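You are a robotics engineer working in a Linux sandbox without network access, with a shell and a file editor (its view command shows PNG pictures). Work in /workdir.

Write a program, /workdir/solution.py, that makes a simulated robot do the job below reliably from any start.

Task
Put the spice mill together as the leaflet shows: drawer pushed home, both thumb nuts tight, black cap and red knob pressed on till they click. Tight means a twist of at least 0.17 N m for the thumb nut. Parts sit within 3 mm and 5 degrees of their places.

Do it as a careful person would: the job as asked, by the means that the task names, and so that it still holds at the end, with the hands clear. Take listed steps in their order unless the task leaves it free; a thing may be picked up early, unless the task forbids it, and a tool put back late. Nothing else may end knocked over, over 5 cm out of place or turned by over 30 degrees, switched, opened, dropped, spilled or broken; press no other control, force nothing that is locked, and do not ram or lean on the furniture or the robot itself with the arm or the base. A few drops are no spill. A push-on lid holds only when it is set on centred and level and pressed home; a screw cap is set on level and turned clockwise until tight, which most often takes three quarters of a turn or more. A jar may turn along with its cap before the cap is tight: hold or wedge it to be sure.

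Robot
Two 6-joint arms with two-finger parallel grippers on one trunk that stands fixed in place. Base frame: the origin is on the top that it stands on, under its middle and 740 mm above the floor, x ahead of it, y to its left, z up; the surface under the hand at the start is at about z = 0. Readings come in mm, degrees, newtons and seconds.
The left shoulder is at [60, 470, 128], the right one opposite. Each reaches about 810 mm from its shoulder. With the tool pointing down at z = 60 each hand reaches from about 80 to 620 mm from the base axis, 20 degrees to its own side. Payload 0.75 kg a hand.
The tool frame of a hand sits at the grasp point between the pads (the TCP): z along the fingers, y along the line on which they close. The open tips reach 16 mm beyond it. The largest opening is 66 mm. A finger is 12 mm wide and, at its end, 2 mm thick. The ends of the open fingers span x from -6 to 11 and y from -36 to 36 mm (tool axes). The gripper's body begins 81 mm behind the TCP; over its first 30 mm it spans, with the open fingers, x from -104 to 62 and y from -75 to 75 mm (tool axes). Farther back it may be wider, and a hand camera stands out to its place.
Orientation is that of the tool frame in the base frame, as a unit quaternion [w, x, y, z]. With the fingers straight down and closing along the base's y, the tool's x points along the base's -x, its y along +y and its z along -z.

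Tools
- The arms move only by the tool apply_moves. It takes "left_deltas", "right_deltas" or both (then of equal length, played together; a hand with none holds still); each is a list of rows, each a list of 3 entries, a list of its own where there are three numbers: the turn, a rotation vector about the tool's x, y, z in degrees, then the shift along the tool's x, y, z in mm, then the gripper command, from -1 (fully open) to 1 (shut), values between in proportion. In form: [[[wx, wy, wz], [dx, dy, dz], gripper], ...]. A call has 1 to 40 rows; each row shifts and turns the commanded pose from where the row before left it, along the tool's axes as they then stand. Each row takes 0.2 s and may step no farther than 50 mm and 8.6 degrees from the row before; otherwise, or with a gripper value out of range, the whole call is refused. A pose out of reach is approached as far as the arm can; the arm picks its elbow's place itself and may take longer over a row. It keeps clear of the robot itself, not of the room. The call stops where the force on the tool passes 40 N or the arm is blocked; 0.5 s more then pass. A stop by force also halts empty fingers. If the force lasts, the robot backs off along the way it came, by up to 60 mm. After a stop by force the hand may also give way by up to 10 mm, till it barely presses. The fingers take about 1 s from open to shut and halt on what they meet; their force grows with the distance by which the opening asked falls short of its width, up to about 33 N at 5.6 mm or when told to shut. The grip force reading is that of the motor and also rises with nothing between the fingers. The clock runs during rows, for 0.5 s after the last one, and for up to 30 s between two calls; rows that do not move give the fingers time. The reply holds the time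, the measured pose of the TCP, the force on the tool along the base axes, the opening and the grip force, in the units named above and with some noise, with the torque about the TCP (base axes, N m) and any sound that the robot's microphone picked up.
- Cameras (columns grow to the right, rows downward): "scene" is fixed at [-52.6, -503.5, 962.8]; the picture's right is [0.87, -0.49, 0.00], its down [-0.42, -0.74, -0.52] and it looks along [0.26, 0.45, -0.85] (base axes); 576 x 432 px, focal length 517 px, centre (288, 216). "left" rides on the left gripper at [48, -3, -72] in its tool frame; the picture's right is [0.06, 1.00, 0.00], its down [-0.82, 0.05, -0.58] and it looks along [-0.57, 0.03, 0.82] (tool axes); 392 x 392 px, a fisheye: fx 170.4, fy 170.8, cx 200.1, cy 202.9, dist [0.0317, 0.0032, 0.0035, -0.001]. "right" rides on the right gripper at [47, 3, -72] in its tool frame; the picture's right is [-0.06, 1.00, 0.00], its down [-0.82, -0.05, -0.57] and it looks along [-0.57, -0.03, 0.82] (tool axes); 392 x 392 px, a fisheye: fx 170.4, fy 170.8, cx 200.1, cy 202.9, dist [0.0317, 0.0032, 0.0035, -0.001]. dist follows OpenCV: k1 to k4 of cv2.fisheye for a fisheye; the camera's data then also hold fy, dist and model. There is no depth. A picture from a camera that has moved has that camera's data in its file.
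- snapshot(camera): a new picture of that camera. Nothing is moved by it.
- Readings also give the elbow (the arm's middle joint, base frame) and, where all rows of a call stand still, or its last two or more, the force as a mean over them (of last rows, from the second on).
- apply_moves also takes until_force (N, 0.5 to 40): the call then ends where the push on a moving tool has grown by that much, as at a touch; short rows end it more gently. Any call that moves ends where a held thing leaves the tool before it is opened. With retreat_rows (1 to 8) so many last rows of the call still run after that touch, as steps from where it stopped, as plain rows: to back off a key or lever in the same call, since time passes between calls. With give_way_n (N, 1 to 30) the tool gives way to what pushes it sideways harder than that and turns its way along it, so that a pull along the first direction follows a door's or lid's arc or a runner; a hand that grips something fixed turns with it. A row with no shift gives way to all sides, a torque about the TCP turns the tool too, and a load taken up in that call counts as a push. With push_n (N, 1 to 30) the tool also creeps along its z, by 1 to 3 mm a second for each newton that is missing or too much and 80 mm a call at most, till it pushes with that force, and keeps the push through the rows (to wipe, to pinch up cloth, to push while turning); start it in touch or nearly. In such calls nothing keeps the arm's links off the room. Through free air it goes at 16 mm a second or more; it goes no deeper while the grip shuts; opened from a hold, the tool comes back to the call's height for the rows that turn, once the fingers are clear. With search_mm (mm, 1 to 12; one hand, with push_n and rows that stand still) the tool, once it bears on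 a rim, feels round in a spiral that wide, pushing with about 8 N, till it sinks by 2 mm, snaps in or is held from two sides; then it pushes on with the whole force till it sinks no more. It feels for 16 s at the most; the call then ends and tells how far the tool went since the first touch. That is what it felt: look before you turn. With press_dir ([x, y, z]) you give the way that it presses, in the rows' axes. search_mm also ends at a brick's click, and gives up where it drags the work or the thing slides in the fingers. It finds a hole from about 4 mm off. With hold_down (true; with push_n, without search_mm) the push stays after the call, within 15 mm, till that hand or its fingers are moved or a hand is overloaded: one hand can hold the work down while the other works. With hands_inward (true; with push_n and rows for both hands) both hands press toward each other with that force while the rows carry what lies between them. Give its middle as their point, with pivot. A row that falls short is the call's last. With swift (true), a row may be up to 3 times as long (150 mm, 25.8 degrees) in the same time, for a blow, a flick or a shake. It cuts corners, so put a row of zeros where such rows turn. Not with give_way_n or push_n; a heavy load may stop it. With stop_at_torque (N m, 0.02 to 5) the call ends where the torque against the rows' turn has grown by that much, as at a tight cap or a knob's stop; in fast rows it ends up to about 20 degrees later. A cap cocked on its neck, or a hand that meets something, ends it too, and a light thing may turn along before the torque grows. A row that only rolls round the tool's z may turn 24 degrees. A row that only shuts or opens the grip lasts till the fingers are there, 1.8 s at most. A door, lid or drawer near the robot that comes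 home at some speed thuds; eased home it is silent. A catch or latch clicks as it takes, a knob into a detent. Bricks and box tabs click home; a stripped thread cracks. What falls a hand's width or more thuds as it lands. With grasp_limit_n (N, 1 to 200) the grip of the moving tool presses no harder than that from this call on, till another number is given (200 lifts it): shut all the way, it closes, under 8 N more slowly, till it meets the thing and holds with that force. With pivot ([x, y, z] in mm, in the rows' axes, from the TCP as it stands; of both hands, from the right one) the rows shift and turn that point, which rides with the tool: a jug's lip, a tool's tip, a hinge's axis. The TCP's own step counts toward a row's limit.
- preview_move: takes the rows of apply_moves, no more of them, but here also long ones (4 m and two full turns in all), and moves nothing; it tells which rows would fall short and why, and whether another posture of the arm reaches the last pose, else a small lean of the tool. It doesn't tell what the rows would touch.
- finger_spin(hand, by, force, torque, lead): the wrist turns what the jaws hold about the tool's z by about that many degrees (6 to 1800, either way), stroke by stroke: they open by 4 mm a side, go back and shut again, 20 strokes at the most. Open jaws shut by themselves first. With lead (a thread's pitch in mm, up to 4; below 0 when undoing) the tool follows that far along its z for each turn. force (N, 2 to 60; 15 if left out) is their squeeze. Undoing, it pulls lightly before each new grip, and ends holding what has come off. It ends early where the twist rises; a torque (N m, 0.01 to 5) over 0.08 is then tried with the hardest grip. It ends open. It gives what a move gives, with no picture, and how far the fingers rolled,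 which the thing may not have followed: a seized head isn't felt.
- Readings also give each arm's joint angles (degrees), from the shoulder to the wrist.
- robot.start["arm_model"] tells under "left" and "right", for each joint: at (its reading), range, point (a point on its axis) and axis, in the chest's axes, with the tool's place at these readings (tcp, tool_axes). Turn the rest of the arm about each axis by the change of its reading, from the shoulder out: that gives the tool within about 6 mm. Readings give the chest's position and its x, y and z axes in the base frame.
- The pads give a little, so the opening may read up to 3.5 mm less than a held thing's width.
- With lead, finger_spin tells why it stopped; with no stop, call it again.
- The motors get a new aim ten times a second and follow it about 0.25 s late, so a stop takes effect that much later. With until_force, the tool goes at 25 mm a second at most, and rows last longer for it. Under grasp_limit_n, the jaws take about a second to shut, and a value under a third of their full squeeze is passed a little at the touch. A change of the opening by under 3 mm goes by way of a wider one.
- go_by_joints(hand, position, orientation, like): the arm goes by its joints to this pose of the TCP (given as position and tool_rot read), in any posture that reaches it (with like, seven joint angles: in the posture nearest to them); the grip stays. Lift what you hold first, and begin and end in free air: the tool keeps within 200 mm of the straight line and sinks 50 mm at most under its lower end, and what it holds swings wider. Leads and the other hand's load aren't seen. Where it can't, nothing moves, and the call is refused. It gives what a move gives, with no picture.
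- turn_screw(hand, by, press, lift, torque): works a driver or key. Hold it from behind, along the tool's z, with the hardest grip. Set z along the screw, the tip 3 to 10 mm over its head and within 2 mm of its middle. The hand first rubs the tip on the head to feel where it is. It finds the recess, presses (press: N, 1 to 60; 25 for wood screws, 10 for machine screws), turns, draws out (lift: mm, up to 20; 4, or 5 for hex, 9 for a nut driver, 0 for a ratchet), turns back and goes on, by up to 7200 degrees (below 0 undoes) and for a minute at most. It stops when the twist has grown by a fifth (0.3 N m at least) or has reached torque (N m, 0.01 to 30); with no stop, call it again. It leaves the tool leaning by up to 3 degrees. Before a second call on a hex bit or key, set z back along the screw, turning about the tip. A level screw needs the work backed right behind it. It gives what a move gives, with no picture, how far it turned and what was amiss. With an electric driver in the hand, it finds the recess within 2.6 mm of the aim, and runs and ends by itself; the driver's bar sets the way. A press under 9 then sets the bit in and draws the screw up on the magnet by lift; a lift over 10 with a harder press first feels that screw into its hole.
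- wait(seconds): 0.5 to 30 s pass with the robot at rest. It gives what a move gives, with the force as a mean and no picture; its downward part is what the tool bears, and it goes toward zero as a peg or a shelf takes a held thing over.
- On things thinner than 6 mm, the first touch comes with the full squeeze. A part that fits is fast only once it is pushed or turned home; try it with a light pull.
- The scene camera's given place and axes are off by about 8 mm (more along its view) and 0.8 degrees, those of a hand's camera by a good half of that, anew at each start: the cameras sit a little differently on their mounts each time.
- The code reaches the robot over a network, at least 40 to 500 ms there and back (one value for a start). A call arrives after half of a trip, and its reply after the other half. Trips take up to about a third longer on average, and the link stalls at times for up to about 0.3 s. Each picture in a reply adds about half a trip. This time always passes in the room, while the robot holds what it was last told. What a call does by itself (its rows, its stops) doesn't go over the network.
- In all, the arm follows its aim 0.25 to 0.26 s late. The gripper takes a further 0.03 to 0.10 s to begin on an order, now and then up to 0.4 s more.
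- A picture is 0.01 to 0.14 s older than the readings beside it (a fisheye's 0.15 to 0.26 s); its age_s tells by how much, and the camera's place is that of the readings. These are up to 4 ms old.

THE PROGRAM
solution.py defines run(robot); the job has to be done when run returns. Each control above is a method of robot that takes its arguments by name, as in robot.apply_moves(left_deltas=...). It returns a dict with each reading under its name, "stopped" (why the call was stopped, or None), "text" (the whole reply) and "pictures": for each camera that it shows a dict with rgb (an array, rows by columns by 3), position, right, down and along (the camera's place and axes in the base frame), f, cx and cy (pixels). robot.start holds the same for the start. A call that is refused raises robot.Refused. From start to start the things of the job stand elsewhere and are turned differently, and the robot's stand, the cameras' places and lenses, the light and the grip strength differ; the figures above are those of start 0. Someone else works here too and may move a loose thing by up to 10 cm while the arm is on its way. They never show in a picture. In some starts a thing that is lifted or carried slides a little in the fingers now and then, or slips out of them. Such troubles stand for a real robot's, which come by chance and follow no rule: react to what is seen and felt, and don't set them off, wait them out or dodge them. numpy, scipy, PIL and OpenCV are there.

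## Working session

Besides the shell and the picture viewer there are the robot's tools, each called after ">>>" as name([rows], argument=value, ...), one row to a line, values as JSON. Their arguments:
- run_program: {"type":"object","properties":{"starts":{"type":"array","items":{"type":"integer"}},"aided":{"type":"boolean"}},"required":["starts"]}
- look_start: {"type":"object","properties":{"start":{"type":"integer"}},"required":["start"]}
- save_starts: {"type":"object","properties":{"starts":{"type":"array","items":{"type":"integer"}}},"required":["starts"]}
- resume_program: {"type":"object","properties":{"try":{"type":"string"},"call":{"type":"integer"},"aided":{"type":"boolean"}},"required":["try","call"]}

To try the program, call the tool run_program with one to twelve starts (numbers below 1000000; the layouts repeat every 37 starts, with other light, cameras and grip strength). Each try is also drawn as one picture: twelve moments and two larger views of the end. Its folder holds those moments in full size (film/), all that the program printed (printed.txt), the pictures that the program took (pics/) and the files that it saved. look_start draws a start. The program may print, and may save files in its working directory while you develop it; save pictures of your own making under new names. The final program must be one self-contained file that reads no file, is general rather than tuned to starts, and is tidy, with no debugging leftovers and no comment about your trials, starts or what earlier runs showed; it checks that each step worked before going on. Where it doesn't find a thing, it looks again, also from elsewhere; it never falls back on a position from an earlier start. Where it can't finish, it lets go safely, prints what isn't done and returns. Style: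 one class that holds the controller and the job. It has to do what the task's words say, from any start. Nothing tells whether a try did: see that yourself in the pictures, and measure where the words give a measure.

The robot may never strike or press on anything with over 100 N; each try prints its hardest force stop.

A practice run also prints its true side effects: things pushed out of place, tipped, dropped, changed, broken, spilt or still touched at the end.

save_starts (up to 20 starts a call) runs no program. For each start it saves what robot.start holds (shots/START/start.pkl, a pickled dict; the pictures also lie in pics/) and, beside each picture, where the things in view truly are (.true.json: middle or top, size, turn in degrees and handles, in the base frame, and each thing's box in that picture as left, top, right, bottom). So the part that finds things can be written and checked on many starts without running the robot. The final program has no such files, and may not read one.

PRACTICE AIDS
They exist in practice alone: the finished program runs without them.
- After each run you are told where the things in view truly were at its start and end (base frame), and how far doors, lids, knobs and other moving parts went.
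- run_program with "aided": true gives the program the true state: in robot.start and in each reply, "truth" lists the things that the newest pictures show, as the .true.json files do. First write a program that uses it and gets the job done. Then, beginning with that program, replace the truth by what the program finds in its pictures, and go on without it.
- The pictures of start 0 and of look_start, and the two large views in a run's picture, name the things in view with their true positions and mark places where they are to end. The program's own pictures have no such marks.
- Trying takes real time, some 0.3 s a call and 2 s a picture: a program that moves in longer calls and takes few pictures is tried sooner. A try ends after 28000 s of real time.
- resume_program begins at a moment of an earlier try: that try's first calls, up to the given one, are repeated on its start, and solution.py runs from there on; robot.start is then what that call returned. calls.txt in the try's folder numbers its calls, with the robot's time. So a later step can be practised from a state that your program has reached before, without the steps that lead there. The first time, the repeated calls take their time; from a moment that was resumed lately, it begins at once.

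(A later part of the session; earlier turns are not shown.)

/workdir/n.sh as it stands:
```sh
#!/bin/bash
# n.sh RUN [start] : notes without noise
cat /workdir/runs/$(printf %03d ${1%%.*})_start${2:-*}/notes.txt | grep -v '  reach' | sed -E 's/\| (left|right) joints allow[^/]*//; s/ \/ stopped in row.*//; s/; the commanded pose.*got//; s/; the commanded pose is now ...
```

```bash
cd /workdir; for s in 4 9 14 15 19 23; do echo == $s; W=130 ./n.sh 35 $s | grep -E "TROUBLE|END"; done
```

```text
== 4
165 p58 328s TROUBLE the fingers missed the ring burr
END t 1611.0 cpu 78 real 1235 in calls 1131 MB 509
== 9
671 p152 1081s TROUBLE the thumb nut does not get tight
END t 1375.7 cpu 78 real 1250 in calls 1136 MB 512
== 14
124 p47 212s TROUBLE the drawer does not go into its slot
155 p53 245s TROUBLE the drawer does not go into its slot
185 p59 278s TROUBLE the drawer does not go into its slot
280 p85 415s TROUBLE the ring burr does not sit right
451 p121 664s TROUBLE the hopper slipped out of the fingers
507 p135 747s TROUBLE the mill is not where it was
531 p145 780s TROUBLE the mill is not where it was
615 p168 892s TROUBLE the right hand cannot reach there
617 p168 895s TROUBLE there is no room for the hopper
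619 p168 898s TROUBLE the hopper slipped out of the fingers
667 p189 969s TROUBLE no hand gets a hold of the hopper
669 p189 974s TROUBLE no hand gets a hold of the hopper
END t 980.0 cpu 76 real 804 in calls 699 MB 482
== 15
180 p63 296s TROUBLE the ring burr slipped out of the fingers
272 p87 419s TROUBLE the hopper slipped out of the fingers
END t 1293.3 cpu 79 real 1082 in calls 967 MB 482
== 19
371 p105 636s TROUBLE the thumb nut does not get tight
479 p108 876s TROUBLE the thumb nut does not get tight
600 p112 1138s TROUBLE the thumb nut does not get tight
715 p116 1386s TROUBLE the thumb nut does not get tight
771 p122 1489s TROUBLE the thumb nut does not get tight
898 p129 1770s TROUBLE the thumb nut does not get tight
1016 p136 2036s TROUBLE the thumb nut does not get tight
1126 p141 2282s TROUBLE the thumb nut does not get tight
END t 2289.1 cpu 71 real 1929 in calls 1821 MB 537
== 23
150 p57 262s TROUBLE the left hand cannot reach there
184 p65 314s TROUBLE the ring burr slipped out of the fingers
221 p75 370s TROUBLE the ring burr is no longer there
240 p80 402s TROUBLE the fingers missed the ring burr
265 p86 437s TROUBLE the ring burr is no longer there
282 p90 463s TROUBLE the fingers came down on something
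297 p93 484s TROUBLE the fingers came down on something
311 p96 504s TROUBLE the fingers missed the ring burr
END t 512.5 cpu 59 real 423 in calls 325 MB 482
```

```bash
cd /workdir && W=170 ./n.sh 35 14 | awk '/===== ring/{c++} c>=1' | head -75
```

```text
===== ring burr
243 p73 351s plan 4.44 left True -20.00
246 p74 359s ring burr check 0.36 @[454.6 299.7 13.2] t3.0 err[-4. 4. 0.] T0 y-0
250 p75 362s ring burr check 0.43 @[453.9 300.1 13.8] t1.7 err[-5. 4. 1.] T0 y-0
251 p75 364s close_in [-0.45 2.27 0.08]
253 p76 365s ring burr check 0.43 @[453.8 300.3 13.6] t1.8 err[-5. 4. 1.] T0 y-0
254 p76 367s ring burr shut 37.40 @[453.8 300.3 13.6] t1.8 err[-5. 4. 1.] T0 y-0
256 p77 368s ring burr held 0.43 held[ 3. 0.1 10.2] ax[19.4 -1. ] 
258 p78 372s ring burr measure 0.40 0.37 [-2.17 -1.97 67.32] [-0.11 -0. -0.38] held[ 3.1 0.2 10.2] ax[19. -1.2] true[ 2.4 -0.7 148. ] y90 t2
262 p79 376s ring burr measure 0.39 0.35 [ 0.41 -0.2 -0.03] [0.25 0.31 0.04] held[ 3.2 0.2 10.1] ax[19.1 -1.4] true[ 0.1 0.9 134. ] y90 t2
266 p80 381s ring burr measure 0.36 0.33 [0.58 0.05 0.47] [ 0.04 -0.83 -0.33] held[3.3 0.1 9.9] ax[19.5 -0.6] true[ 0.2 -0. 98. ] y90 t3
268 p81 384s ring burr measure 0.34 0.33 [ 0.53 -0.81 4.1 ] [-1.93 -0.02 -0.25] held[3. 0.1 9.3] ax[17.8 -0.7] true[ 0.2 -0. 85. ] y90 t6
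 call 269 {'push_n': 8, 'search_mm': 3} STOP r2: it sank and bears again, or is held from two sides / the left tool went since the first touch: [0.1, 0.7, -1.7]
271 p82 390s wide 0.29 0.36 0.43
271 p82 390s ring burr measure 0.36 0.32 [ 1.23 -1.03 4.42] [-6.46 -1. -0.33] held[ 2.8 -0.3 7.3] ax[13.9 0.1] true[ 0.2 -0. 84. ] y90 t9
 call 272 {'until_force': np.float64(8.10227038425243)} STOP r3: FORCE
273 p83 392s ring burr measure 0.36 0.31 [ 0.56 -0.96 4.42] [-6.23 -1.39 -0.49] held[ 2.7 -0.2 7.7] ax[13.7 0.3] true[-0.7 -0.2 84. ] y90 t8
 call 274 {'push_n': 8, 'search_mm': 3} / the left tool went since the first touch: [-0.2, 1.8, -0.2]
276 p84 411s wide 0.26 0.31 0.43
276 p84 411s ring burr measure 0.26 0.37 [ 0.3 -1.63 0.74] [-6.5 -1.08 -2.68] held[ 2. -0.4 7.7] ax[15.5 0.2] true[-0.6 -1.2 80. ] y90 t1
280 p85 415s ring burr inspect 0.43 [ 1.03 -0.34 4.57 0.19 -1.44 1.46] true[-0.6 -1.2 80. ] y90 t0
280 p85 415s TROUBLE the ring burr does not sit right
===== ring burr
282 p85 418s plan 1.50 right True -0.00
286 p86 426s ring burr check 0.33 @[355.9 -51.7 84.3] t2.3 err[-4. 2. 4.] T0 y0
293 p87 435s ring burr check 0.32 @[355.7 -51.8 82.7] t2.8 err[-4. 2. 3.] T0 y0
297 p88 439s ring burr check 0.33 @[356.1 -51.8 82.4] t3.3 err[-4. 2. 2.] T0 y0
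298 p88 441s close_in [ 0.05 -0.69 0.06]
300 p89 442s ring burr check 0.28 @[356. -52. 81.8] t3.3 err[-4. 2. 2.] T0 y1
301 p89 444s ring burr shut 37.50 @[356. -52. 81.8] t3.3 err[-4. 2. 2.] T0 y1
303 p90 446s ring burr held 0.27 held[ 1.6 -0.4 12.6] ax[-4.4 -0.4] true[ 0.4 -1. 109. ] y90 t1
305 p91 452s ring burr measure 0.34 0.39 [-0.27 -3.56 68.63] [1.3 1.54 0.34] held[ 1.6 -0.5 12.5] ax[-5.7 0.4] true[ -3.9 0.2 147. ] y-90 t2
312 p92 462s ring burr measure 0.31 0.37 [-0.09 0.8 0.13] [-0.05 0.33 0.36] held[ 1.5 -0.4 12.5] ax[-5.9 0.8] true[ 0.2 -0. 132. ] y-90 t3
316 p93 466s ring burr measure 0.30 0.39 [-0.74 -0.42 -1.73] [-0.87 0.02 0.64] held[ 1.4 -0.5 12.5] ax[-5. 1.3] true[ 0.2 -0. 94. ] y-90 t3
318 p94 468s ring burr measure 0.29 0.36 [-0.93 0.25 -0.17] [1.38 1.44 0.05] held[ 1.3 -0.4 12.9] ax[-7. 1.6] true[ 0.2 -0. 80. ] y-90 t0
322 p95 472s ring burr inspect 0.37 [-0.23 0.35 1.75 1. 2.92 -0.66] true[ 0.4 -1. 80. ] y-90 t0
CHECKPOINT 2 322
===== spindle
322 p95 472s plan 3.12 left True -30.00
326 p96 483s spindle check 0.14 @[362.3 226.8 66.7] t0.1 err[-4. 5. -0.] T0 y-3
330 p97 486s spindle check 0.05 @[356.2 222.5 66.8] t0.1 err[-10. 0. -0.] T0 y-4
334 p98 490s spindle check 0.12 @[361.9 226. 66.9] t0.2 err[-4. 4. -0.] T0 y-3
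338 p99 494s spindle check 0.05 @[355.5 222.1 66.7] t0.2 err[-11. 0. -0.] T0 y-4
339 p99 496s close_in [-0.27 0.05 0.22]
341 p100 496s spindle check 0.04 @[353.6 221.4 66.6] t0.2 err[-12. -1. -0.] T0 y-3
342 p100 498s spindle shut 6.90 @[353.6 221.4 66.6] t0.2 err[-12. -1. -0.] T0 y-3
345 p101 504s spindle measure 0.01 0.42 [-2.99 2.68 48.08] [-0.59 -0.11 0.32] held[2.2 0. 9.2] ax[28.6 0.2] true[ 4.6 9.9 166. ] y-85 t1
349 p102 508s spindle measure 0.00 0.36 [-0.54 -0.48 0.34] [ 0.39 0.17 -0.09] held[2.3 0. 9. ] ax[28.6 0.2] true[ 1. 7.2 157. ] y-86 t1
359 p103 518s spindle measure 0.01 0.35 [-0.84 0.68 0.73] [0.07 0.36 0.14] held[2.4 0. 8.9] ax[28.6 0.2] true[ 3. 7.5 157. ] y-85 t1
366 p104 526s spindle measure 0.01 0.37 [ 0.42 0.51 -0.54] [-0.21 0.01 -0.26] held[2.4 0. 8.9] ax[28.6 0.2] true[ 3.1 6.6 155. ] y-86 t1
368 p105 529s spindle measure 0.00 0.38 [-7.42 4.09 17.56] [ 0.84 1.97 -0.01] held[2.4 0. 8.8] ax[28.6 0.2] true[ 3.6 9.7 143. ] y-85 t1
 call 369 {'push_n': 8, 'search_mm': 3} / the left tool went since the first touch: [0.5, -0.7, -11.5]
371 p106 547s spindle measure 0.00 0.37 [-7.7 4.19 5.85] [ 0.63 2.04 -0.61] held[2.4 0. 8.8] ax[28.6 0.2] true[ 3.8 8.7 143. ] y-82 t1
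 call 372 {'until_force': np.float64(10.871046370169182)} STOP r6: FORCE
373 p107 549s spindle measure 0.00 0.38 [-6.2 3.62 5.66] [ 0.49 1.63 -0.73] held[2.3 0. 9. ] ax[28.6 0.2] true[ 2.8 8.5 143. ] y-82 t1
 call 374 {'push_n': 8, 'search_mm': 3} / the left tool went since the first touch: [-0.9, -0.8, -6.5]
376 p108 568s spindle measure 0.00 0.32 [-10.47 8.38 -0.86] [ 1.7 3.68 -1.88] held[2.3 0. 9. ] ax[28.6 0.2] true[ 5.9 8.1 143. ] y-80 t1
380 p109 572s spindle inspect 0.07 [ 0.08 -0.26 0.22 0.2 -0.37 -1.95] true[-12.2 -21.5 126. ] y-83 t37
CHECKPOINT 3 380
===== hopper
380 p109 572s plan 1.59 right True 20.00
384 p110 585s hopper check 0.43 @[289.1 100.7 22.3] t0.8 err[-5. -0. -1.] T0
391 p111 592s hopper check 0.38 @[289.5 101.1 22. ] t0.7 err[-5. 0. -1.] T0
395 p112 597s hopper check 0.40 @[289.8 101.1 22.1] t0.7 err[-4. 0. -1.] T0
396 p112 599s close_in [-0.06 0.69 0.42]
398 p113 599s hopper check 0.39 @[289.3 100.6 22.6] t0.7 err[-5. -0. -0.] T0
399 p113 601s hopper shut 57.10 @[289.3 100.6 22.6] t0.7 err[-5. -0. -0.] T0
401 p114 603s hopper held 0.48 held[ 5.1 0. 10.2] ax[-19.7 0.2] true[-140.8 -92.9 53. ] y-155 t0
403 p115 606s hopper measure 0.36 0.33 [ -0.26 -1.1 116.23] [ 0.43 -0.07 -0.75] held[ 5.2 0.1 10.3] ax[-19.6 0.2] true[ -2.9 0.4 219. ] y-116 t1
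407 p116 611s hopper measure 0.34 0.34 [-0.49 0.95 0.3 ] [-0.02 -0.17 -0.23] held[ 5.1 0.1 10.5] ax[-19.6 0.1] true[ -0.9 0.8 203. ] y-116 t1
414 p117 618s hopper measure 0.34 0.35 [-0.44 0.94 0.04] [-0.18 0.19 -0.31] held[ 5.1 0.1 10.6] ax[-19.6 0.1] true[ -0.9 0.8 203. ] y-116 t0
424 p118 629s hopper measure 0.35 0.35 [-0.6 0.24 0.75] [-0.11 0.08 -0.07] held[ 5.1 0.1 10.6] ax[-19.6 0.1] true[ -1.9 0.6 204. ] y-116 t1
432 p119 640s wide 0.03 0.13 0.39
432 p119 640s hopper measure 0.13 0.19 [ -0.05 -12.27 -0.21] [-28.31 -1.23 0.58] held[7.6 1. 9.5] ax[ 9.1 -0.8] true[ 5.8 3. 128. ] y-101 t26
440 p120 649s wide 0.15 0.26 0.39
```

```bash
cd /workdir && cat sh.py; python3 sh.py 35.14 "[96,97,98,99,100,101,102,109]" 380 4
```

```text
"""sh.py RUN idxs [size] [cols] [crop] : logged pictures with the fitted outlines"""
from off import *
d=load(sys.argv[1]); idx=eval(sys.argv[2]); size=int(sys.argv[3]) if sys.argv[3:] else 500; cols=int(sys.argv[4]) if sys.argv[4:] else 3
crop=eval(sys.argv[5]) if sys.argv[5:] else (60,50,340,330); ims=[]
for i in idx:
    l=d['log'][i]; v=prepare(l['pic'])
    sh=[(globals()[k],p) for k,p in l.get('shapes',[]) if norm(p[:3,3])<330 and p[2,3]>0] if not sys.argv[6:] else []
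    im=draw(v,sh,crop=crop,size=size); cv2.putText(im,f"{i} {l['tag']}",(3,14),0,.5,(0,255,255)); ims.append(im)
mont(ims,cols)
```

View /workdir/v/a.png

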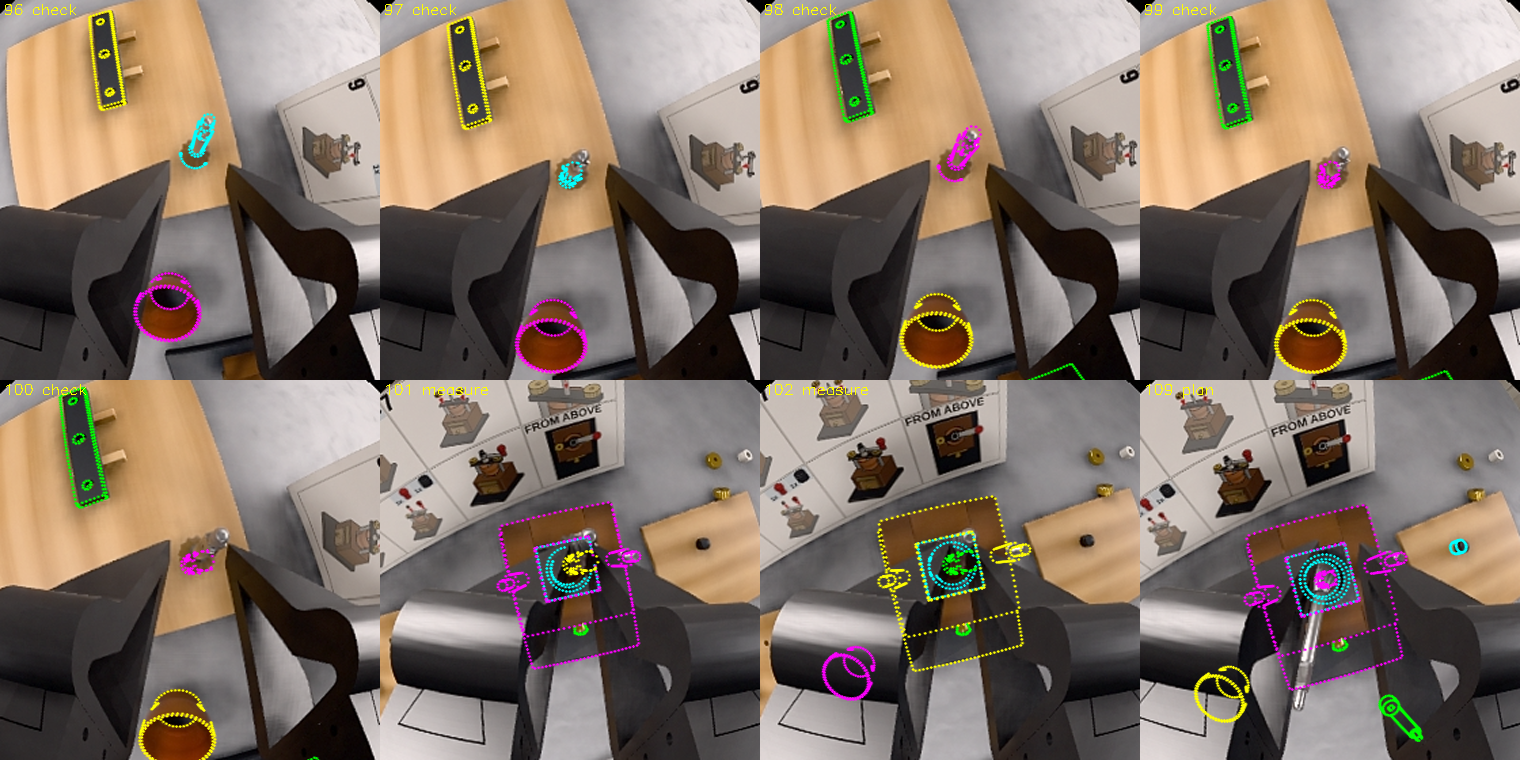

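```bash
cd /workdir && for f in runs/03[45]*/notes.txt; do echo $f $(awk '/===== spindle/{c=1} /===== hopper/{c=0} c' $f | grep -E "plan|check|measure|inspect" | awk '{ if ($4=="plan") printf "| lean %s ", $8; else printf "%s%s ", substr($5,1,1), $6}'); done; W=170 ./n.sh 35 14 | awk '/===== drawer/{c=1} /===== ring/{c=0} c' | cut -c1-190 | head -42
```

```text
runs/034_start1/notes.txt | lean 0.00 c0.23 c0.29 c0.33 m0.24 m0.25 m0.30 i0.20
runs/034_start10/notes.txt | lean -20.00 c0.10 c0.17 c0.16 c0.18 m0.20 m0.17 m0.21 i0.15
runs/034_start14/notes.txt
runs/034_start15/notes.txt
runs/034_start19/notes.txt
runs/034_start23/notes.txt | lean -20.00 c0.06 | lean 20.00 c0.15 c0.18 c0.23 m0.22 m0.23 m0.20 m0.20 i0.20
runs/034_start4/notes.txt
runs/034_start6/notes.txt | lean 0.00 c0.15 c0.21 c0.25 m0.28 m0.22 m0.20 m0.26 m0.14 i0.17
runs/034_start7/notes.txt | lean -10.00 c0.17 c0.21 c0.22 c0.21 c0.29 m0.19 m0.16 m0.20 m0.22 i0.15
runs/034_start9/notes.txt
runs/035_start14/notes.txt | lean -30.00 c0.14 c0.05 c0.12 c0.05 c0.04 m0.01 m0.00 m0.01 m0.01 m0.00 m0.00 m0.00 m0.00 i0.07
runs/035_start15/notes.txt | lean -0.00 c0.25 c0.29 c0.34 m0.36 m0.33 m0.30 i0.19
runs/035_start19/notes.txt | lean -0.00 c0.15 c0.22 c0.26 m0.19 m0.19 m0.20 m0.21 m0.15 i0.12
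runs/035_start23/notes.txt
runs/035_start4/notes.txt | lean 30.00 c0.35 c0.40 c0.41 c0.42 m0.12 m0.12 m0.14 m0.09 i0.28
runs/035_start9/notes.txt | lean -20.00 c0.05 c0.16 c0.15 c0.18 m0.14 m0.18 m0.18 m0.15 i0.11
===== drawer
87 p39 168s plan 2.09 left True -0.00
90 p40 176s drawer check 0.43 @[119.9 262.5 27.6] t10.4 err[-23. 8. -0.] T10 y180
97 p41 183s drawer check 0.41 @[119.5 263.1 27.3] t10.3 err[-23. 9. -1.] T10 y180
98 p41 185s close_in [ 0.66 -0.28 1.61]
99 p41 186s close_in [-0.67 -0.31 -0.81]
101 p42 187s drawer check 0.35 @[119.9 263. 27.5] t10.5 err[-23. 9. -1.] T10 y180
102 p42 189s drawer shut 54.70 @[119.9 263. 27.5] t10.5 err[-23. 9. -1.] T10 y180
104 p43 190s drawer held 0.38 held[2. 0.1 9.2] ax[0.5 0.8] 
106 p44 193s drawer measure 0.42 0.54 [ 1.16 -14.88 33.69] [ 0.21 0.37 -0.13] held[2.1 0.2 9.2] ax[0.8 0.6] true[ 2.3 -108. 69. ] y-180 t3
116 p45 204s drawer measure 0.39 0.56 [ 0.44 -1.07 1.21] [-0.4 -0.02 -0.01] held[2.1 0.1 9.1] ax[0.9 0.5] true[ 0.3 -94. 35. ] y-180 t3
118 p46 206s drawer measure 0.38 0.55 [ 1.5 -13.27 -1.02] [1.9 0.55 0.61] held[2.6 0.2 9. ] ax[4. 0.9] true[ 1.2 -89.6 34. ] y-179 t1
120 p47 208s drawer measure 0.36 0.54 [ -3.03 -11.45 -1.02] [ 0.52 -0.53 -3.71] held[3.6 0.1 8.6] ax[4.4 0.9] true[ -1.6 -87.4 33. ] y177 t0
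124 p47 212s TROUBLE the drawer does not go into its slot
===== drawer
128 p48 216s wide 0.20 0.40 0.35
128 p48 216s drawer measure 0.40 0.53 [ 0.95 -19.48 32.48] [-13.35 0.71 -0.58] held[2.9 0.2 9.6] ax[-9.2 0.3] true[ 1.4 -109.3 63. ] y-180 t16
133 p49 221s drawer measure 0.40 0.53 [ 0.78 -1.7 0.49] [-0.02 0.19 0.57] held[2.8 0.2 9.6] ax[-9.2 0. ] true[ 0.2 -95.2 35. ] y-179 t3
137 p50 225s drawer measure 0.39 0.54 [ 1.36 -0.6 0.42] [ 0.09 0.11 -0.14] held[2.8 0.2 9.6] ax[-9.1 -0. ] true[ 1. -94. 35.] y-180 t3
147 p51 237s drawer measure 0.41 0.55 [ 0.13 -0.34 0.59] [-0.21 -0.05 0.23] held[2.8 0.1 9.6] ax[-9. -0.] true[ -0.2 -93.2 35. ] y-179 t3
149 p52 239s drawer measure 0.40 0.55 [ 1.59 -13.08 -1.69] [1.82 0.06 0.39] held[3.1 0.2 9.4] ax[-6.2 0.4] true[ -0. -89.9 33. ] y-180 t0
151 p53 241s drawer measure 0.38 0.52 [ -2.23 -10.87 -1.51] [ 1.61 -0.43 -3.14] held[3.7 0.2 9.2] ax[-4.5 0.7] true[ -0.6 -87.5 33. ] y177 t0
155 p53 245s TROUBLE the drawer does not go into its slot
===== drawer
159 p54 249s wide 0.24 0.37 0.35
159 p54 249s drawer measure 0.37 0.48 [ -0.49 -18.91 33.99] [-11.7 0.79 -0.46] held[3.5 0.1 9.7] ax[-16. 0.] true[ 0.1 -108.7 64. ] y-180 t14
163 p55 254s drawer measure 0.36 0.49 [ 0.78 -1.69 -0.04] [ 0.37 0.05 -0.09] held[3.4 0.2 9.7] ax[-15.8 -0. ] true[ 0.6 -94.4 35. ] y-180 t2
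167 p56 258s drawer measure 0.35 0.48 [-0.26 1.02 0.64] [ 0.25 0.13 -0.17] held[3.4 0.2 9.7] ax[-15.8 0. ] true[ 0.1 -91.5 35. ] y-180 t3
177 p57 269s drawer measure 0.36 0.52 [4.88 0.36 2.84] [ 0.27 -0.58 0.1 ] held[3.4 0.2 9.7] ax[-15.5 0.1] true[ 4.4 -92.7 38. ] y-180 t3
179 p58 271s drawer measure 0.38 0.48 [ 5.6 -14.81 0.53] [ 1.82 -0.44 -0.23] held[3.6 0.2 9.5] ax[-13.2 0.2] true[ 6.2 -91.4 35. ] y-180 t0
181 p59 273s drawer measure 0.37 0.48 [ 6.36 -13.75 -1.36] [ 1.65 0.47 -2.39] held[3.9 0.2 9.4] ax[-11.3 0.4] true[ 8. -90.1 34. ] y178 t1
185 p59 278s TROUBLE the drawer does not go into its slot
189 p60 283s wide 0.17 0.36 0.35
===== drawer
199 p61 295s drawer first 0.80 @[179.4 55.5 21.8] t1.4 err[-7. 2. 4.] T0 y1
201 p62 300s drawer second 0.81 @[179.7 55.2 21.5] t0.4 err[-6. 2. 3.] T0 y0
201 p62 300s plan 4.91 left True 10.00
203 p63 302s drawer check 0.51 @[182.7 56.8 21.2] t0.5 err[-3. 4. 3.] T0 y0
207 p64 306s drawer check 0.49 @[182.5 56.6 21. ] t0.4 err[-4. 4. 3.] T0 y0
208 p64 307s close_in [-0.21 0.91 1.19]
210 p65 308s drawer check 0.47 @[182.4 56.5 21. ] t0.3 err[-4. 4. 3.] T0 y0
211 p65 310s drawer shut 54.90 @[182.4 56.5 21. ] t0.3 err[-4. 4. 3.] T0 y0
```

```bash
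cd /workdir && W=150 ./n.sh 35 14 | grep -E "drawer (first|second)"; W=150 ./n.sh 35 19 | grep -E "nut (first|second)"; W=150 ./n.sh 35 19 | awk '/===== thumb nut/{c++} c>=1 && c<=2' | head -64
```

```text
52 p22 93s drawer first 0.77 @[121.6 263.9 27.7] t9.7 err[-21. 10. -0.] T10 y180
54 p23 98s drawer second 0.65 @[121.6 263.8 27.5] t11.0 err[-21. 10. -0.] T10 y-180
199 p61 295s drawer first 0.80 @[179.4 55.5 21.8] t1.4 err[-7. 2. 4.] T0 y1
201 p62 300s drawer second 0.81 @[179.7 55.2 21.5] t0.4 err[-6. 2. 3.] T0 y0
64 p28 130s thumb nut first 0.38 @[129.7 128.5 5.6] t27.3 err[ 2. -3. -1.] T0
66 p29 135s thumb nut second 0.52 @[129.6 129.4 3. ] t2.2 err[ 2. -2. -4.] T0
85 p38 180s thumb nut first 0.41 @[ 343.7 -361.4 1.9] t24.0 err[ 1. -3. -5.] T180
87 p39 187s thumb nut second 0.42 @[ 344.1 -360.3 -0. ] t5.9 err[ 1. -2. -7.] T180
===== thumb nut
273 p90 463s plan 1.83 right True 10.00
277 p91 473s thumb nut check 0.44 @[ 344.5 -360.3 0.6] t6.3 err[ 1. -2. -6.] T180
281 p92 477s thumb nut check 0.45 @[ 345.1 -359.7 2.2] t5.9 err[ 2. -2. -5.] T180
285 p93 481s thumb nut check 0.44 @[ 345.3 -359.7 2.7] t6.1 err[ 2. -2. -4.] T180
286 p93 483s close_in [ 1.42 -1.6 -0.83]
288 p94 484s thumb nut check 0.47 @[ 344.3 -359.9 3.2] t2.0 err[ 1. -2. -4.] T180
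289 p94 486s thumb nut shut 23.70 @[ 344.3 -359.9 3.2] t2.0 err[ 1. -2. -4.] T180
291 p95 488s thumb nut held 0.41 held[ 5.5 -0.1 15.4] ax[-7.8 2.2] 
293 p96 494s thumb nut measure 0.35 0.32 [ 1.88 0.72 27.78] [ 1.52 -0.47 0.41] held[ 6. -0.1 14.6] ax[-10.1 1.8] true[ 41.5 -0.8 174. ] y149 t176
297 p97 498s thumb nut measure 0.37 0.33 [0.39 1.3 0.13] [ 0.48 -0.69 -0.04] held[ 6.3 -0.1 14.1] ax[-10.5 1.3] true[ 42.5 -0.8 162. ] y148 t175
301 p98 503s thumb nut measure 0.35 0.32 [-0.66 -0.3 2.64] [-0.02 -0.4 -0.05] held[ 6.2 -0.1 14.2] ax[-10.6 0.9] true[ 42.5 1.2 165. ] y148 t174
305 p99 508s thumb nut measure 0.36 0.32 [ 0.27 0.51 -1.42] [ 0.05 -0.41 0.06] held[ 6.3 -0.2 14. ] ax[-10.7 0.5] true[ 42.5 -0.8 161. ] y149 t174
307 p100 510s thumb nut measure 0.36 0.32 [0.28 0.78 1.79] [-0.26 -0.34 0.19] held[ 6.5 -0.1 13.8] ax[-11. 0.2] true[ 42.5 0.2 153. ] y149 t174
311 p101 514s thumb nut inspect 0.46 [-0.16 0.18 -3.7 1.2 1.12 0.11] true[ 41.5 0.2 143. ] y152 t180
311 p101 514s stance 3.06 right [-0.1 0.04 -0.99] [ 0.93 -0.34 -0.1 ]
318 p103 522s straddle [ 0.21 -0.73 17.25]
319 p103 525s close_in [ 0.45 -0.73 0.97]
322 p103 530s stroke False False 22.70 [ 0.88 -1.79 -2.02] 0.03
324 p103 535s stroke False False 22.60 [ 0.1 -3.39 -3.66] -0.00
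326 p103 540s stroke False False 22.70 [ 0.41 -2.52 -2.62] 0.04
328 p103 543s recentre [ 0.57 -0.61 3.47] [ 0.54 -0.3 3.12]
329 p103 546s stroke False False 22.70 [-0.01 -2.8 -1.19] 0.03
331 p103 551s stroke False False 22.80 [-0.08 -3.38 -0.7 ] 0.05
333 p103 556s stroke False False 22.80 [-0.47 -3.65 1.27] 0.02
335 p103 561s stroke False False 22.90 [-0.32 -3.6 0.69] -0.01
337 p103 566s stroke False False 22.80 [ 0.12 -2.36 0.89] -0.03
339 p103 571s stroke False False 22.80 [-0.38 -3.39 1.34] 0.06
341 p103 576s stroke False False 22.70 [-0.67 -3.99 0.24] 0.05
343 p103 581s stroke False False 22.80 [-0.75 -3.84 1.05] 0.04
345 p103 585s recentre [-4.38 3.08 -4.3 ] [-1.02 -0.62 -4.19]
346 p103 588s stroke False False 23.60 [2.37 0.67 2.39] 0.00
348 p103 592s recentre [ 2.24 -3.38 -1.3 ] [2.61 0.14 3.82]
349 p103 594s stroke False False 22.60 [-1.67 -5.8 -2.25] 0.06
351 p103 598s recentre [-1.02 4.65 3.53] [ 0.1 -1.56 -1.82]
352 p103 601s stroke False False 22.50 [2.01 0.53 0.28] 0.03
354 p103 605s recentre [ 0.96 -2.86 -0.21] [0.39 1.36 0.73]
355 p103 608s stroke False False 22.80 [-0.97 -4.52 -1. ] 0.07
357 p103 611s recentre [-0.87 2.29 -0.84] [ 0.79 -1.5 0.38]
358 p103 614s stroke False False 22.90 [ 1.94 -0.02 -2.81] 0.03
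360 p103 618s recentre [ 0.54 -1.51 6.44] [ 0.1 0.48 -3.87]
361 p103 622s stroke False False 23.00 [ 0.42 -2.27 3.59] 0.05
363 p103 625s recentre [-1.67 1.08 -6.45] [ 0.7 -0.43 3.43]
364 p103 628s stroke False False 12.00 [-0. -2.7 -6.97] 0.02
367 p103 633s recentre [ 1.86 -2.45 6.7 ] [-0.14 0.12 -0.28]
368 p104 633s thumb nut inspect 0.14 [ 0.5 -0.43 1.46 -0.07 0.04 -0.01] true[ 42.5 0.2 143. ] y-9 t180
371 p105 636s thumb nut inspect 0.41 [ 0.33 -0.35 -3.42 0.3 1.86 0. ] true[ 42.5 0.2 143. ] y-9 t180
371 p105 636s TROUBLE the thumb nut does not get tight
===== thumb nut
373 p105 640s stance 2.86 right [-0.1 0.04 -0.99] [ 0.93 -0.34 -0.1 ]
379 p107 647s straddle [ 0.21 -0.21 16.32]
380 p107 649s close_in [-1.45 -0.17 0.27]
383 p107 653s recentre [-0.8 -0.79 3.11] [ 0.08 -0.57 1.01]
384 p107 656s stroke False False 24.10 [ 0.38 -0.91 -0.29] 0.04
386 p107 660s stroke False False 24.40 [0.92 0.1 0.67] 0.01
388 p107 666s stroke False False 22.90 [ 0.55 -0.46 -0.44] 0.08
390 p107 671s stroke False False 22.50 [-0.12 -2.05 0.67] 0.07
392 p107 675s stroke False False 22.60 [-0.11 -1.65 1.02] 0.10
394 p107 681s stroke False False 23.00 [ 0.28 -1.39 1.09] 0.05
396 p107 684s recentre [-1.9 1.23 -3.62] [ 1.18 -0.44 1.25]
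397 p107 687s stroke False False 22.70 [ 0.07 -2.45 -4.73] 0.00
399 p107 691s recentre [ 2.52 -0.32 7.02] [ 0.35 0.07 -1.36]
400 p107 694s stroke False False 23.00 [ 0.27 -1.59 3.73] 0.09
402 p107 697s recentre [-1.97 1.17 -5.87] [-1.36 0.73 -0.49]
```

```bash
cd /workdir && W=170 ./n.sh 35 23 | awk '/===== ring/{c=1} c' | head -78
```

```text
===== ring burr
130 p51 237s plan 2.80 left True -10.00
133 p52 242s ring burr check 0.39 @[324.6 206.6 27.6] t2.3 err[ 4. 1. -2.] T0 y1
137 p53 246s ring burr check 0.37 @[324.6 206.5 27.7] t2.9 err[ 4. 1. -2.] T0 y1
142 p54 252s ring burr check 0.36 @[324.4 206.9 27.4] t3.0 err[ 3. 1. -3.] T0 y1
143 p54 253s close_in [-0.98 0.36 0.76]
145 p55 254s ring burr check 0.31 @[326.1 207.8 29.6] t3.0 err[ 3. 2. -1.] T7 y-0
146 p55 256s ring burr shut 37.60 @[326.1 207.8 29.6] t3.0 err[ 3. 2. -1.] T7 y-0
148 p56 258s ring burr held 0.25 held[ 3.7 -0.6 12.3] ax[4.6 0.9] 
150 p57 262s ring burr measure 0.33 0.31 [ 1.52 -0.14 71.34] [-0.92 -1.72 3.59] held[5. 0. 8.8] ax[3.7 2.2] true[ -0.5 1.6 148. ] y4 t3
150 p57 262s TROUBLE the left hand cannot reach there
===== ring burr
164 p59 285s ring burr first 0.49 @[227.1 78.3 12.5] t3.9 err[ 2. 0. -0.] T0 y0
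166 p60 290s ring burr second 0.35 @[227.2 78.2 12. ] t1.1 err[ 2. 0. -1.] T0 y1
166 p60 290s plan 3.36 left True -10.00
169 p61 295s ring burr check 0.30 @[226.9 78.7 13.7] t3.0 err[2. 1. 1.] T0 y0
173 p62 299s ring burr check 0.31 @[227.4 78.1 12.3] t4.3 err[ 2. 0. -1.] T0 y2
177 p63 304s ring burr check 0.32 @[227.5 78.2 12. ] t4.6 err[ 3. 0. -1.] T0 y2
178 p63 306s close_in [-0.1 1.31 0.83]
180 p64 307s ring burr check 0.29 @[227.5 78.4 12.3] t4.5 err[ 2. 0. -1.] T0 y1
181 p64 309s ring burr shut 36.40 @[227.5 78.4 12.3] t4.5 err[ 2. 0. -1.] T0 y1
183 p65 310s ring burr held 0.35 held[ 3.5 0.2 10.1] ax[ 9. -0.7] 
 call 184 {} STOP r8: the held thing left the tool
184 p65 314s TROUBLE the ring burr slipped out of the fingers
===== ring burr
190 p66 321s ring burr first 0.03 @[269.9 49.8 24.2] t91.7 err[39. 67. 11.] T180 y-0
197 p69 337s ring burr first 0.35 @[233.6 -17. 16.5] t18.6 err[ 3. -0. 3.] T180 y0
199 p70 343s ring burr second 0.39 @[233.9 -16.3 13.5] t1.2 err[3. 1. 0.] T180 y0
199 p70 343s plan 4.88 right True 20.00
202 p71 348s ring burr check 0.18 @[236.1 -14.8 13.6] t1.4 err[5. 2. 1.] T180 y4
206 p72 352s ring burr check 0.20 @[232.7 -14.7 11.4] t1.5 err[ 2. 2. -2.] T180 y-0
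213 p73 361s ring burr check 0.22 @[233. -14.1 10.5] t1.5 err[ 2. 3. -2.] T180 y-0
217 p74 366s ring burr check 0.15 @[233.7 -13. 9.9] t1.9 err[ 3. 4. -3.] T180 y6
218 p74 368s close_in [1.08 2.6 3.67]
219 p74 369s close_in [ 2.55 -2.39 -0.47]
221 p75 370s ring burr check 0.07 @[234. -15.7 10.7] t2.2 err[ 3. -5. -10.] T143 y8
221 p75 370s TROUBLE the ring burr is no longer there
===== ring burr
226 p76 378s ring burr first 0.45 @[226.8 -13.4 8.8] t12.7 err[ 2. 2. -4.] T180 y1
228 p77 383s ring burr second 0.36 @[227.7 -14.1 11.7] t9.4 err[ 3. 1. -1.] T180 y0
228 p77 383s plan 5.35 left True 20.00
232 p78 393s ring burr check 0.25 @[228.1 -16.8 7.2] t6.8 err[ 3. -2. -6.] T180 y0
236 p79 397s ring burr check 0.20 @[228.7 -15.7 7.2] t11.1 err[ 4. -1. -6.] T180 y7
237 p79 399s close_in [-1.45 -0.32 -0.77]
239 p80 400s ring burr check 0.16 @[231.5 -18.5 4.3] t7.4 err[ 6. -4. -9.] T180 y14
240 p80 402s ring burr shut 48.10 @[231.5 -18.5 4.3] t7.4 err[ 6. -4. -9.] T180 y14
240 p80 402s TROUBLE the fingers missed the ring burr
===== ring burr
246 p81 409s ring burr first 0.36 @[226.5 -13.1 13.7] t6.6 err[2. 1. 1.] T180 y0
248 p82 414s ring burr second 0.34 @[227.4 -13.7 15.6] t11.9 err[2. 0. 3.] T180 y-0
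248 p82 414s plan 8.02 left True -10.00
251 p83 421s ring burr check 0.35 @[227.5 -14.1 12.6] t8.9 err[ 3. -0. -0.] T180 y-0
255 p84 425s ring burr check 0.25 @[226.2 -14.6 10.3] t7.0 err[ 1. -1. -3.] T180 y-1
260 p85 430s ring burr check 0.22 @[226.2 -15.1 10.1] t7.0 err[ 1. -1. -3.] T180 y-1
261 p85 433s close_in [-0.24 -1.22 4.35]
262 p85 435s close_in [ 0.71 -0.33 3.33]
263 p85 436s close_in [ 0.35 0.67 -6.94]
265 p86 437s ring burr check 0.07 @[224.2 -12.7 11.1] t10.0 err[ 1. -3. -10.] T136 y4
265 p86 437s TROUBLE the ring burr is no longer there
===== ring burr
270 p87 445s ring burr first 0.25 @[229.5 -18.6 11.3] t7.8 err[ 2. 0. -2.] T180 y-1
272 p88 449s ring burr second 0.24 @[228.9 -18.3 15.1] t6.1 err[2. 1. 2.] T180 y-0
272 p88 449s plan 5.31 left True 10.00
275 p89 455s ring burr check 0.26 @[229.3 -19.1 15.1] t7.0 err[ 2. -0. 2.] T180 y0
279 p90 459s ring burr check 0.23 @[229.7 -19.6 13.7] t9.1 err[ 3. -1. 1.] T180 y0
280 p90 461s close_in [2.52 1.79 5.31]
281 p90 462s close_in [2.67 1.96 4.87]
282 p90 463s close_in [2.92 1.82 4.81]
282 p90 463s TROUBLE the fingers came down on something
===== ring burr
284 p90 466s plan 13.60 left True -10.00
286 p91 470s ring burr check 0.25 @[232.9 -18.4 15.3] t12.2 err[5. 2. 2.] T180 y-0
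290 p92 475s ring burr check 0.18 @[231.2 -19.9 11.8] t7.9 err[ 3. 0. -1.] T180 y-1
294 p93 480s ring burr check 0.23 @[231. -19.6 12.2] t6.0 err[ 3. 0. -1.] T180 y-1
295 p93 482s close_in [-1.28 0.51 3.35]
296 p93 483s close_in [0.75 0.04 3.99]
297 p93 484s close_in [ 1.15 -0.24 3.71]
297 p93 484s TROUBLE the fingers came down on something
```

```bash
cd /workdir && python3 sh.py 35.19 "[28,29,38,39,93,94,95,101]" 380 4 "(130,120,270,260)" raw
```

```text
(no output)
```

View /workdir/v/a.png

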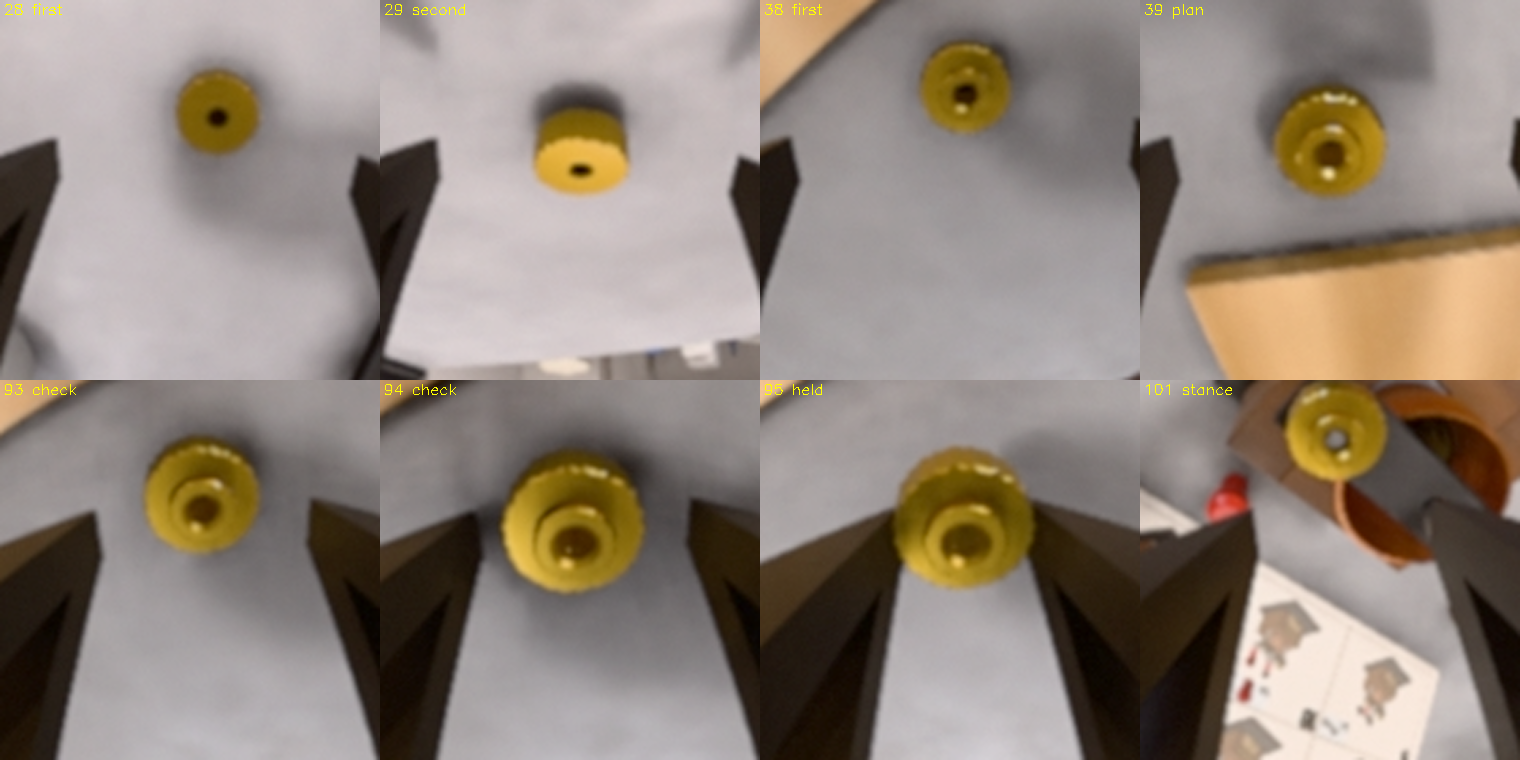

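```bash
cd /workdir && W=120 ./n.sh 35 9 | awk '$1>=600 && $1<=700' | grep -E "stroke|recentre|inspect|TROUBLE|stance" | cut -d' ' -f1,4- | head -60; for s in 4 9 15; do W=120 ./n.sh 35 $s | grep -E "stroke True" | cut -d' ' -f1,4-; done
```

```text
600 stroke False False 23.90 [-3.68 -9.26 3.12] 0.13
602 recentre [-1.42 6.78 -0.51] [-0.26 3.28 -2.42]
603 stroke False False 23.90 [ 0.66 -3.59 1.61] 0.00
605 recentre [ 2.17 -0.95 -0.02] [ 2.7 -3.31 3.6 ]
606 stroke False False 24.10 [-1.43 -6.17 -3.9 ] 0.09
608 stroke False False 25.10 [ 0.27 -3.69 -0.09] 0.16
610 stroke False False 24.50 [-0.38 -5.37 -0.6 ] 0.20
612 stroke False False 24.80 [ 0.94 -2.95 0.45] 0.20
614 recentre [ 1.53 -2.08 -0.2 ] [ 0.27 -0.72 1.35]
615 stroke False False 23.90 [ 0.94 -3.12 -3.69] 0.09
617 recentre [ 0.86 -1.44 7.89] [ 0.82 -0.1 -2.01]
618 stroke False True 23.80 [-0.6 -1.69 2.72] 0.01
621 recentre [ 2.09 -0.28 -1.48] [-0.96 -0.3 0.21]
622 thumb nut inspect 0.56 [ 0.45 -0.64 0.61 -0.8 -0.46 0.01] true[-42.6 -0.2 142. ] y132 t0 true[ 41.5 0.4 1
624 recentre [-2.62 0.42 1.26] [ 0.93 -0.81 1.08]
625 stroke True False 22.60 [-1.69 -0.5 -0.52] 0.12
628 recentre [1.34 0.57 3.04] [0.93 0.16 1.51]
629 thumb nut inspect 0.49 [ 0.65 -0.59 0.89 -0.21 -0.67 0.09] true[-42.6 -0.2 142. ] y132 t0 true[ 41.5 0.4 
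631 stroke False False 16.40 [ 1.71 -5.9 -7.54] 0.01
634 recentre [ 2.41 -7.21 11.25] [-0.39 1.79 4.06]
635 thumb nut inspect 0.49 [ 0.42 -0.47 0.6 -0.42 -0.83 0.08] true[-42.6 -0.2 142. ] y132 t0 true[ 41.5 0.4 1
637 recentre [-0.82 3.45 1.55] [ 1.01 -3.4 -4.02]
638 stroke False True 16.90 [10.69 -0.06 -0.1 ] -0.00
641 recentre [-6.45 -7.34 -6.07] [1.03 0.98 2.48]
642 thumb nut inspect 0.56 [ 0.55 -0.73 0.78 -0.63 -0.61 -0.02] true[-41.8 -0.8 142. ] y132 t0 true[ 42.5 -0.
644 recentre [-2.12 1.49 2.26] [-0.19 -0.67 -0.42]
645 stroke True False 22.60 [ 0.41 -0.6 1.41] 0.03
648 recentre [ 0.09 -0. -3.48] [ 0.04 -0.16 -0.74]
649 thumb nut inspect 0.53 [ 0.59 -0.58 0.72 -0.4 -0.79 0.06] true[-41.8 -0.8 142. ] y132 t0 true[ 42.5 -0.1 
651 stroke False False 23.40 [-1.45 -5.73 -4.23] 0.01
653 recentre [0.55 0.33 6.16] [ 0.15 -0.71 -1.93]
654 stroke False False 24.70 [ 0.9 -1.57 1.74] 0.04
656 recentre [-1.81 0.25 -2.97] [ 0.29 1.35 -13.09]
657 stroke False True 25.60 [ 3.33 -0.92 14.31] 0.09
660 recentre [ -0.24 -1.83 -15.56] [ -0.52 -1.96 -13.71]
661 thumb nut inspect 0.47 [ 0.3 -0.38 0.36 -0.18 -0.24 -0.01] true[-41.8 -0.8 142. ] y132 t0 true[ 42.5 -0.1
663 recentre [-0.29 -0.77 -3.11] [ 1.53 -0.08 9.2 ]
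664 stroke True False 0.00 [-4.04 -1.36 -8.1 ] -0.02
667 recentre [ 1.58 0.37 14.9 ] [ 0.14 0.48 -0.09]
668 thumb nut inspect 0.49 [ 0.46 -0.55 0.72 -0.33 -0.35 0.27] true[-41.8 -0.8 142. ] y132 t0 true[ 42.5 -0.1
671 thumb nut inspect 0.55 [ 0.07 -0.24 0.15 -0.18 -0.34 0.1 ] true[-41.8 -0.8 142. ] y132 t0 true[ 42.5 -0.1
671 TROUBLE the thumb nut does not get tight
673 stance 12.69 right [-0.19 0.16 -0.97] [ 0.74 -0.62 -0.24]
689 recentre [-1.44 2.29 -2.14] [ 0.47 -0.04 2.31]
690 stroke False True 12.50 [ -1.01 -11.86 -10.46] 0.04
693 recentre [ 8. -7.93 15.85] [ 5.43 -2.95 10.28]
694 thumb nut inspect 0.49 [ 0.48 -0.48 0.79 -0.19 -0.74 0.03] true[-41.8 -0.8 142. ] y132 t0 true[ 42.5 -0.1
696 recentre [1.98 0.95 7.91] [-1.39 1.6 -4.66]
697 stroke True True 23.20 [ 0.86 -0.15 3.72] -0.00
700 recentre [-0.41 0.54 -3. ] [ 1.19 -0.09 2.28]
557 stroke True False 0.10 [17.27 2.69 -7.69] 0.03
571 stroke True True 22.40 [ 1.78 0.79 -0.31] -0.04
577 stroke True True 22.30 [-0.4 0.03 0.02] -0.06
680 stroke True True 22.40 [-0.98 0.47 1.29] -0.16
685 stroke True True 22.40 [0.03 0.34 0.33] -0.05
443 stroke True False 23.40 [-0.17 -0.06 -1.03] 0.05
472 stroke True False 22.20 [-0.65 -0.68 -1.23] 0.12
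483 stroke True False 22.70 [ 1.92 0.56 -1.61] -0.03
496 stroke True True 22.60 [0.67 0.1 0.01] 0.01
501 stroke True True 22.40 [ 1.36 -0.23 0.94] 0.05
625 stroke True False 22.60 [-1.69 -0.5 -0.52] 0.12
645 stroke True False 22.60 [ 0.41 -0.6 1.41] 0.03
664 stroke True False 0.00 [-4.04 -1.36 -8.1 ] -0.02
697 stroke True True 23.20 [ 0.86 -0.15 3.72] -0.00
703 stroke True True 22.30 [-1.09 0.73 -0.46] -0.01
455 stroke True True 22.30 [-0.64 -0.66 0.2 ] -0.02
460 stroke True True 22.40 [ 0.76 -0.3 0.05] -0.07
545 stroke True False 23.70 [ 0.54 -0.41 4.32] 0.12
590 stroke True False 23.60 [ 1.45 0.01 -1.18] 0.03
602 stroke True False 24.10 [-2.05 -1.07 0.69] 0.09
614 stroke True True 22.50 [-1.58 0.99 -0.97] -0.12
619 stroke True True 22.70 [-2.1 0.7 -0.69] -0.07
```

```bash
cd /workdir && W=170 ./n.sh 35 4 | awk '/===== ring/{c++} c==1' | head; W=170 ./n.sh 35 15 | grep -A7 slipped | cut -c1-150; python3 sh.py 35.23 "[59,60,64,69,70,72,76,77]" 380 4 "(110,90,290,270)" raw
```

```text
===== ring burr
154 p55 311s plan 6.17 left False -20.00
157 p56 317s ring burr check 0.30 @[230.7 414.1 17.5] t13.3 err[-5. 1. 0.] T15 y-0
161 p57 322s ring burr check 0.34 @[231.8 415. 17.6] t13.3 err[-4. 2. 1.] T15 y1
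162 p57 324s close_in [-0.26 0.27 -1.31]
164 p58 326s ring burr check 0.28 @[231.5 414.5 17. ] t11.8 err[-4. 1. -0.] T15 y-0
165 p58 328s ring burr shut 43.00 @[231.5 414.5 17. ] t11.8 err[-4. 1. -0.] T15 y-0
165 p58 328s TROUBLE the fingers missed the ring burr
180 p63 296s TROUBLE the ring burr slipped out of the fingers
===== ring burr
186 p64 302s ring burr first 0.76 @[364.6 173.4 30.2] t1.0 err[4. 6. 0.] T0 y0
188 p65 308s ring burr second 0.80 @[364.4 173.2 30.1] t0.3 err[3. 6. 0.] T0 y0
188 p65 308s plan 1.37 left True 0.00
191 p66 311s ring burr check 0.42 @[364.2 173.7 30.1] t1.4 err[3. 7. 0.] T0 y0
198 p67 319s ring burr check 0.37 @[364.3 173.9 30.3] t2.1 err[3. 7. 0.] T0 y-0
199 p67 320s close_in [-0.23 0.55 0.08]
--
272 p87 419s TROUBLE the hopper slipped out of the fingers
===== hopper
278 p88 426s hopper first -0.08 @[292.8 171.2 50.4] t108.1 err[105. -43. 23.] T78
284 p91 436s hopper first 0.54 @[189.7 219.5 27.7] t77.7 err[2. 5. 1.] T78
286 p92 440s hopper second 0.50 @[189.6 219.7 29.3] t77.8 err[2. 6. 2.] T78
286 p92 440s plan 6.06 left True -40.00
288 p93 449s hopper check 0.39 @[190.4 219.6 28.1] t77.7 err[2. 6. 1.] T78
292 p94 452s hopper check 0.43 @[190.3 219.7 28.2] t77.6 err[2. 6. 1.] T78
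```

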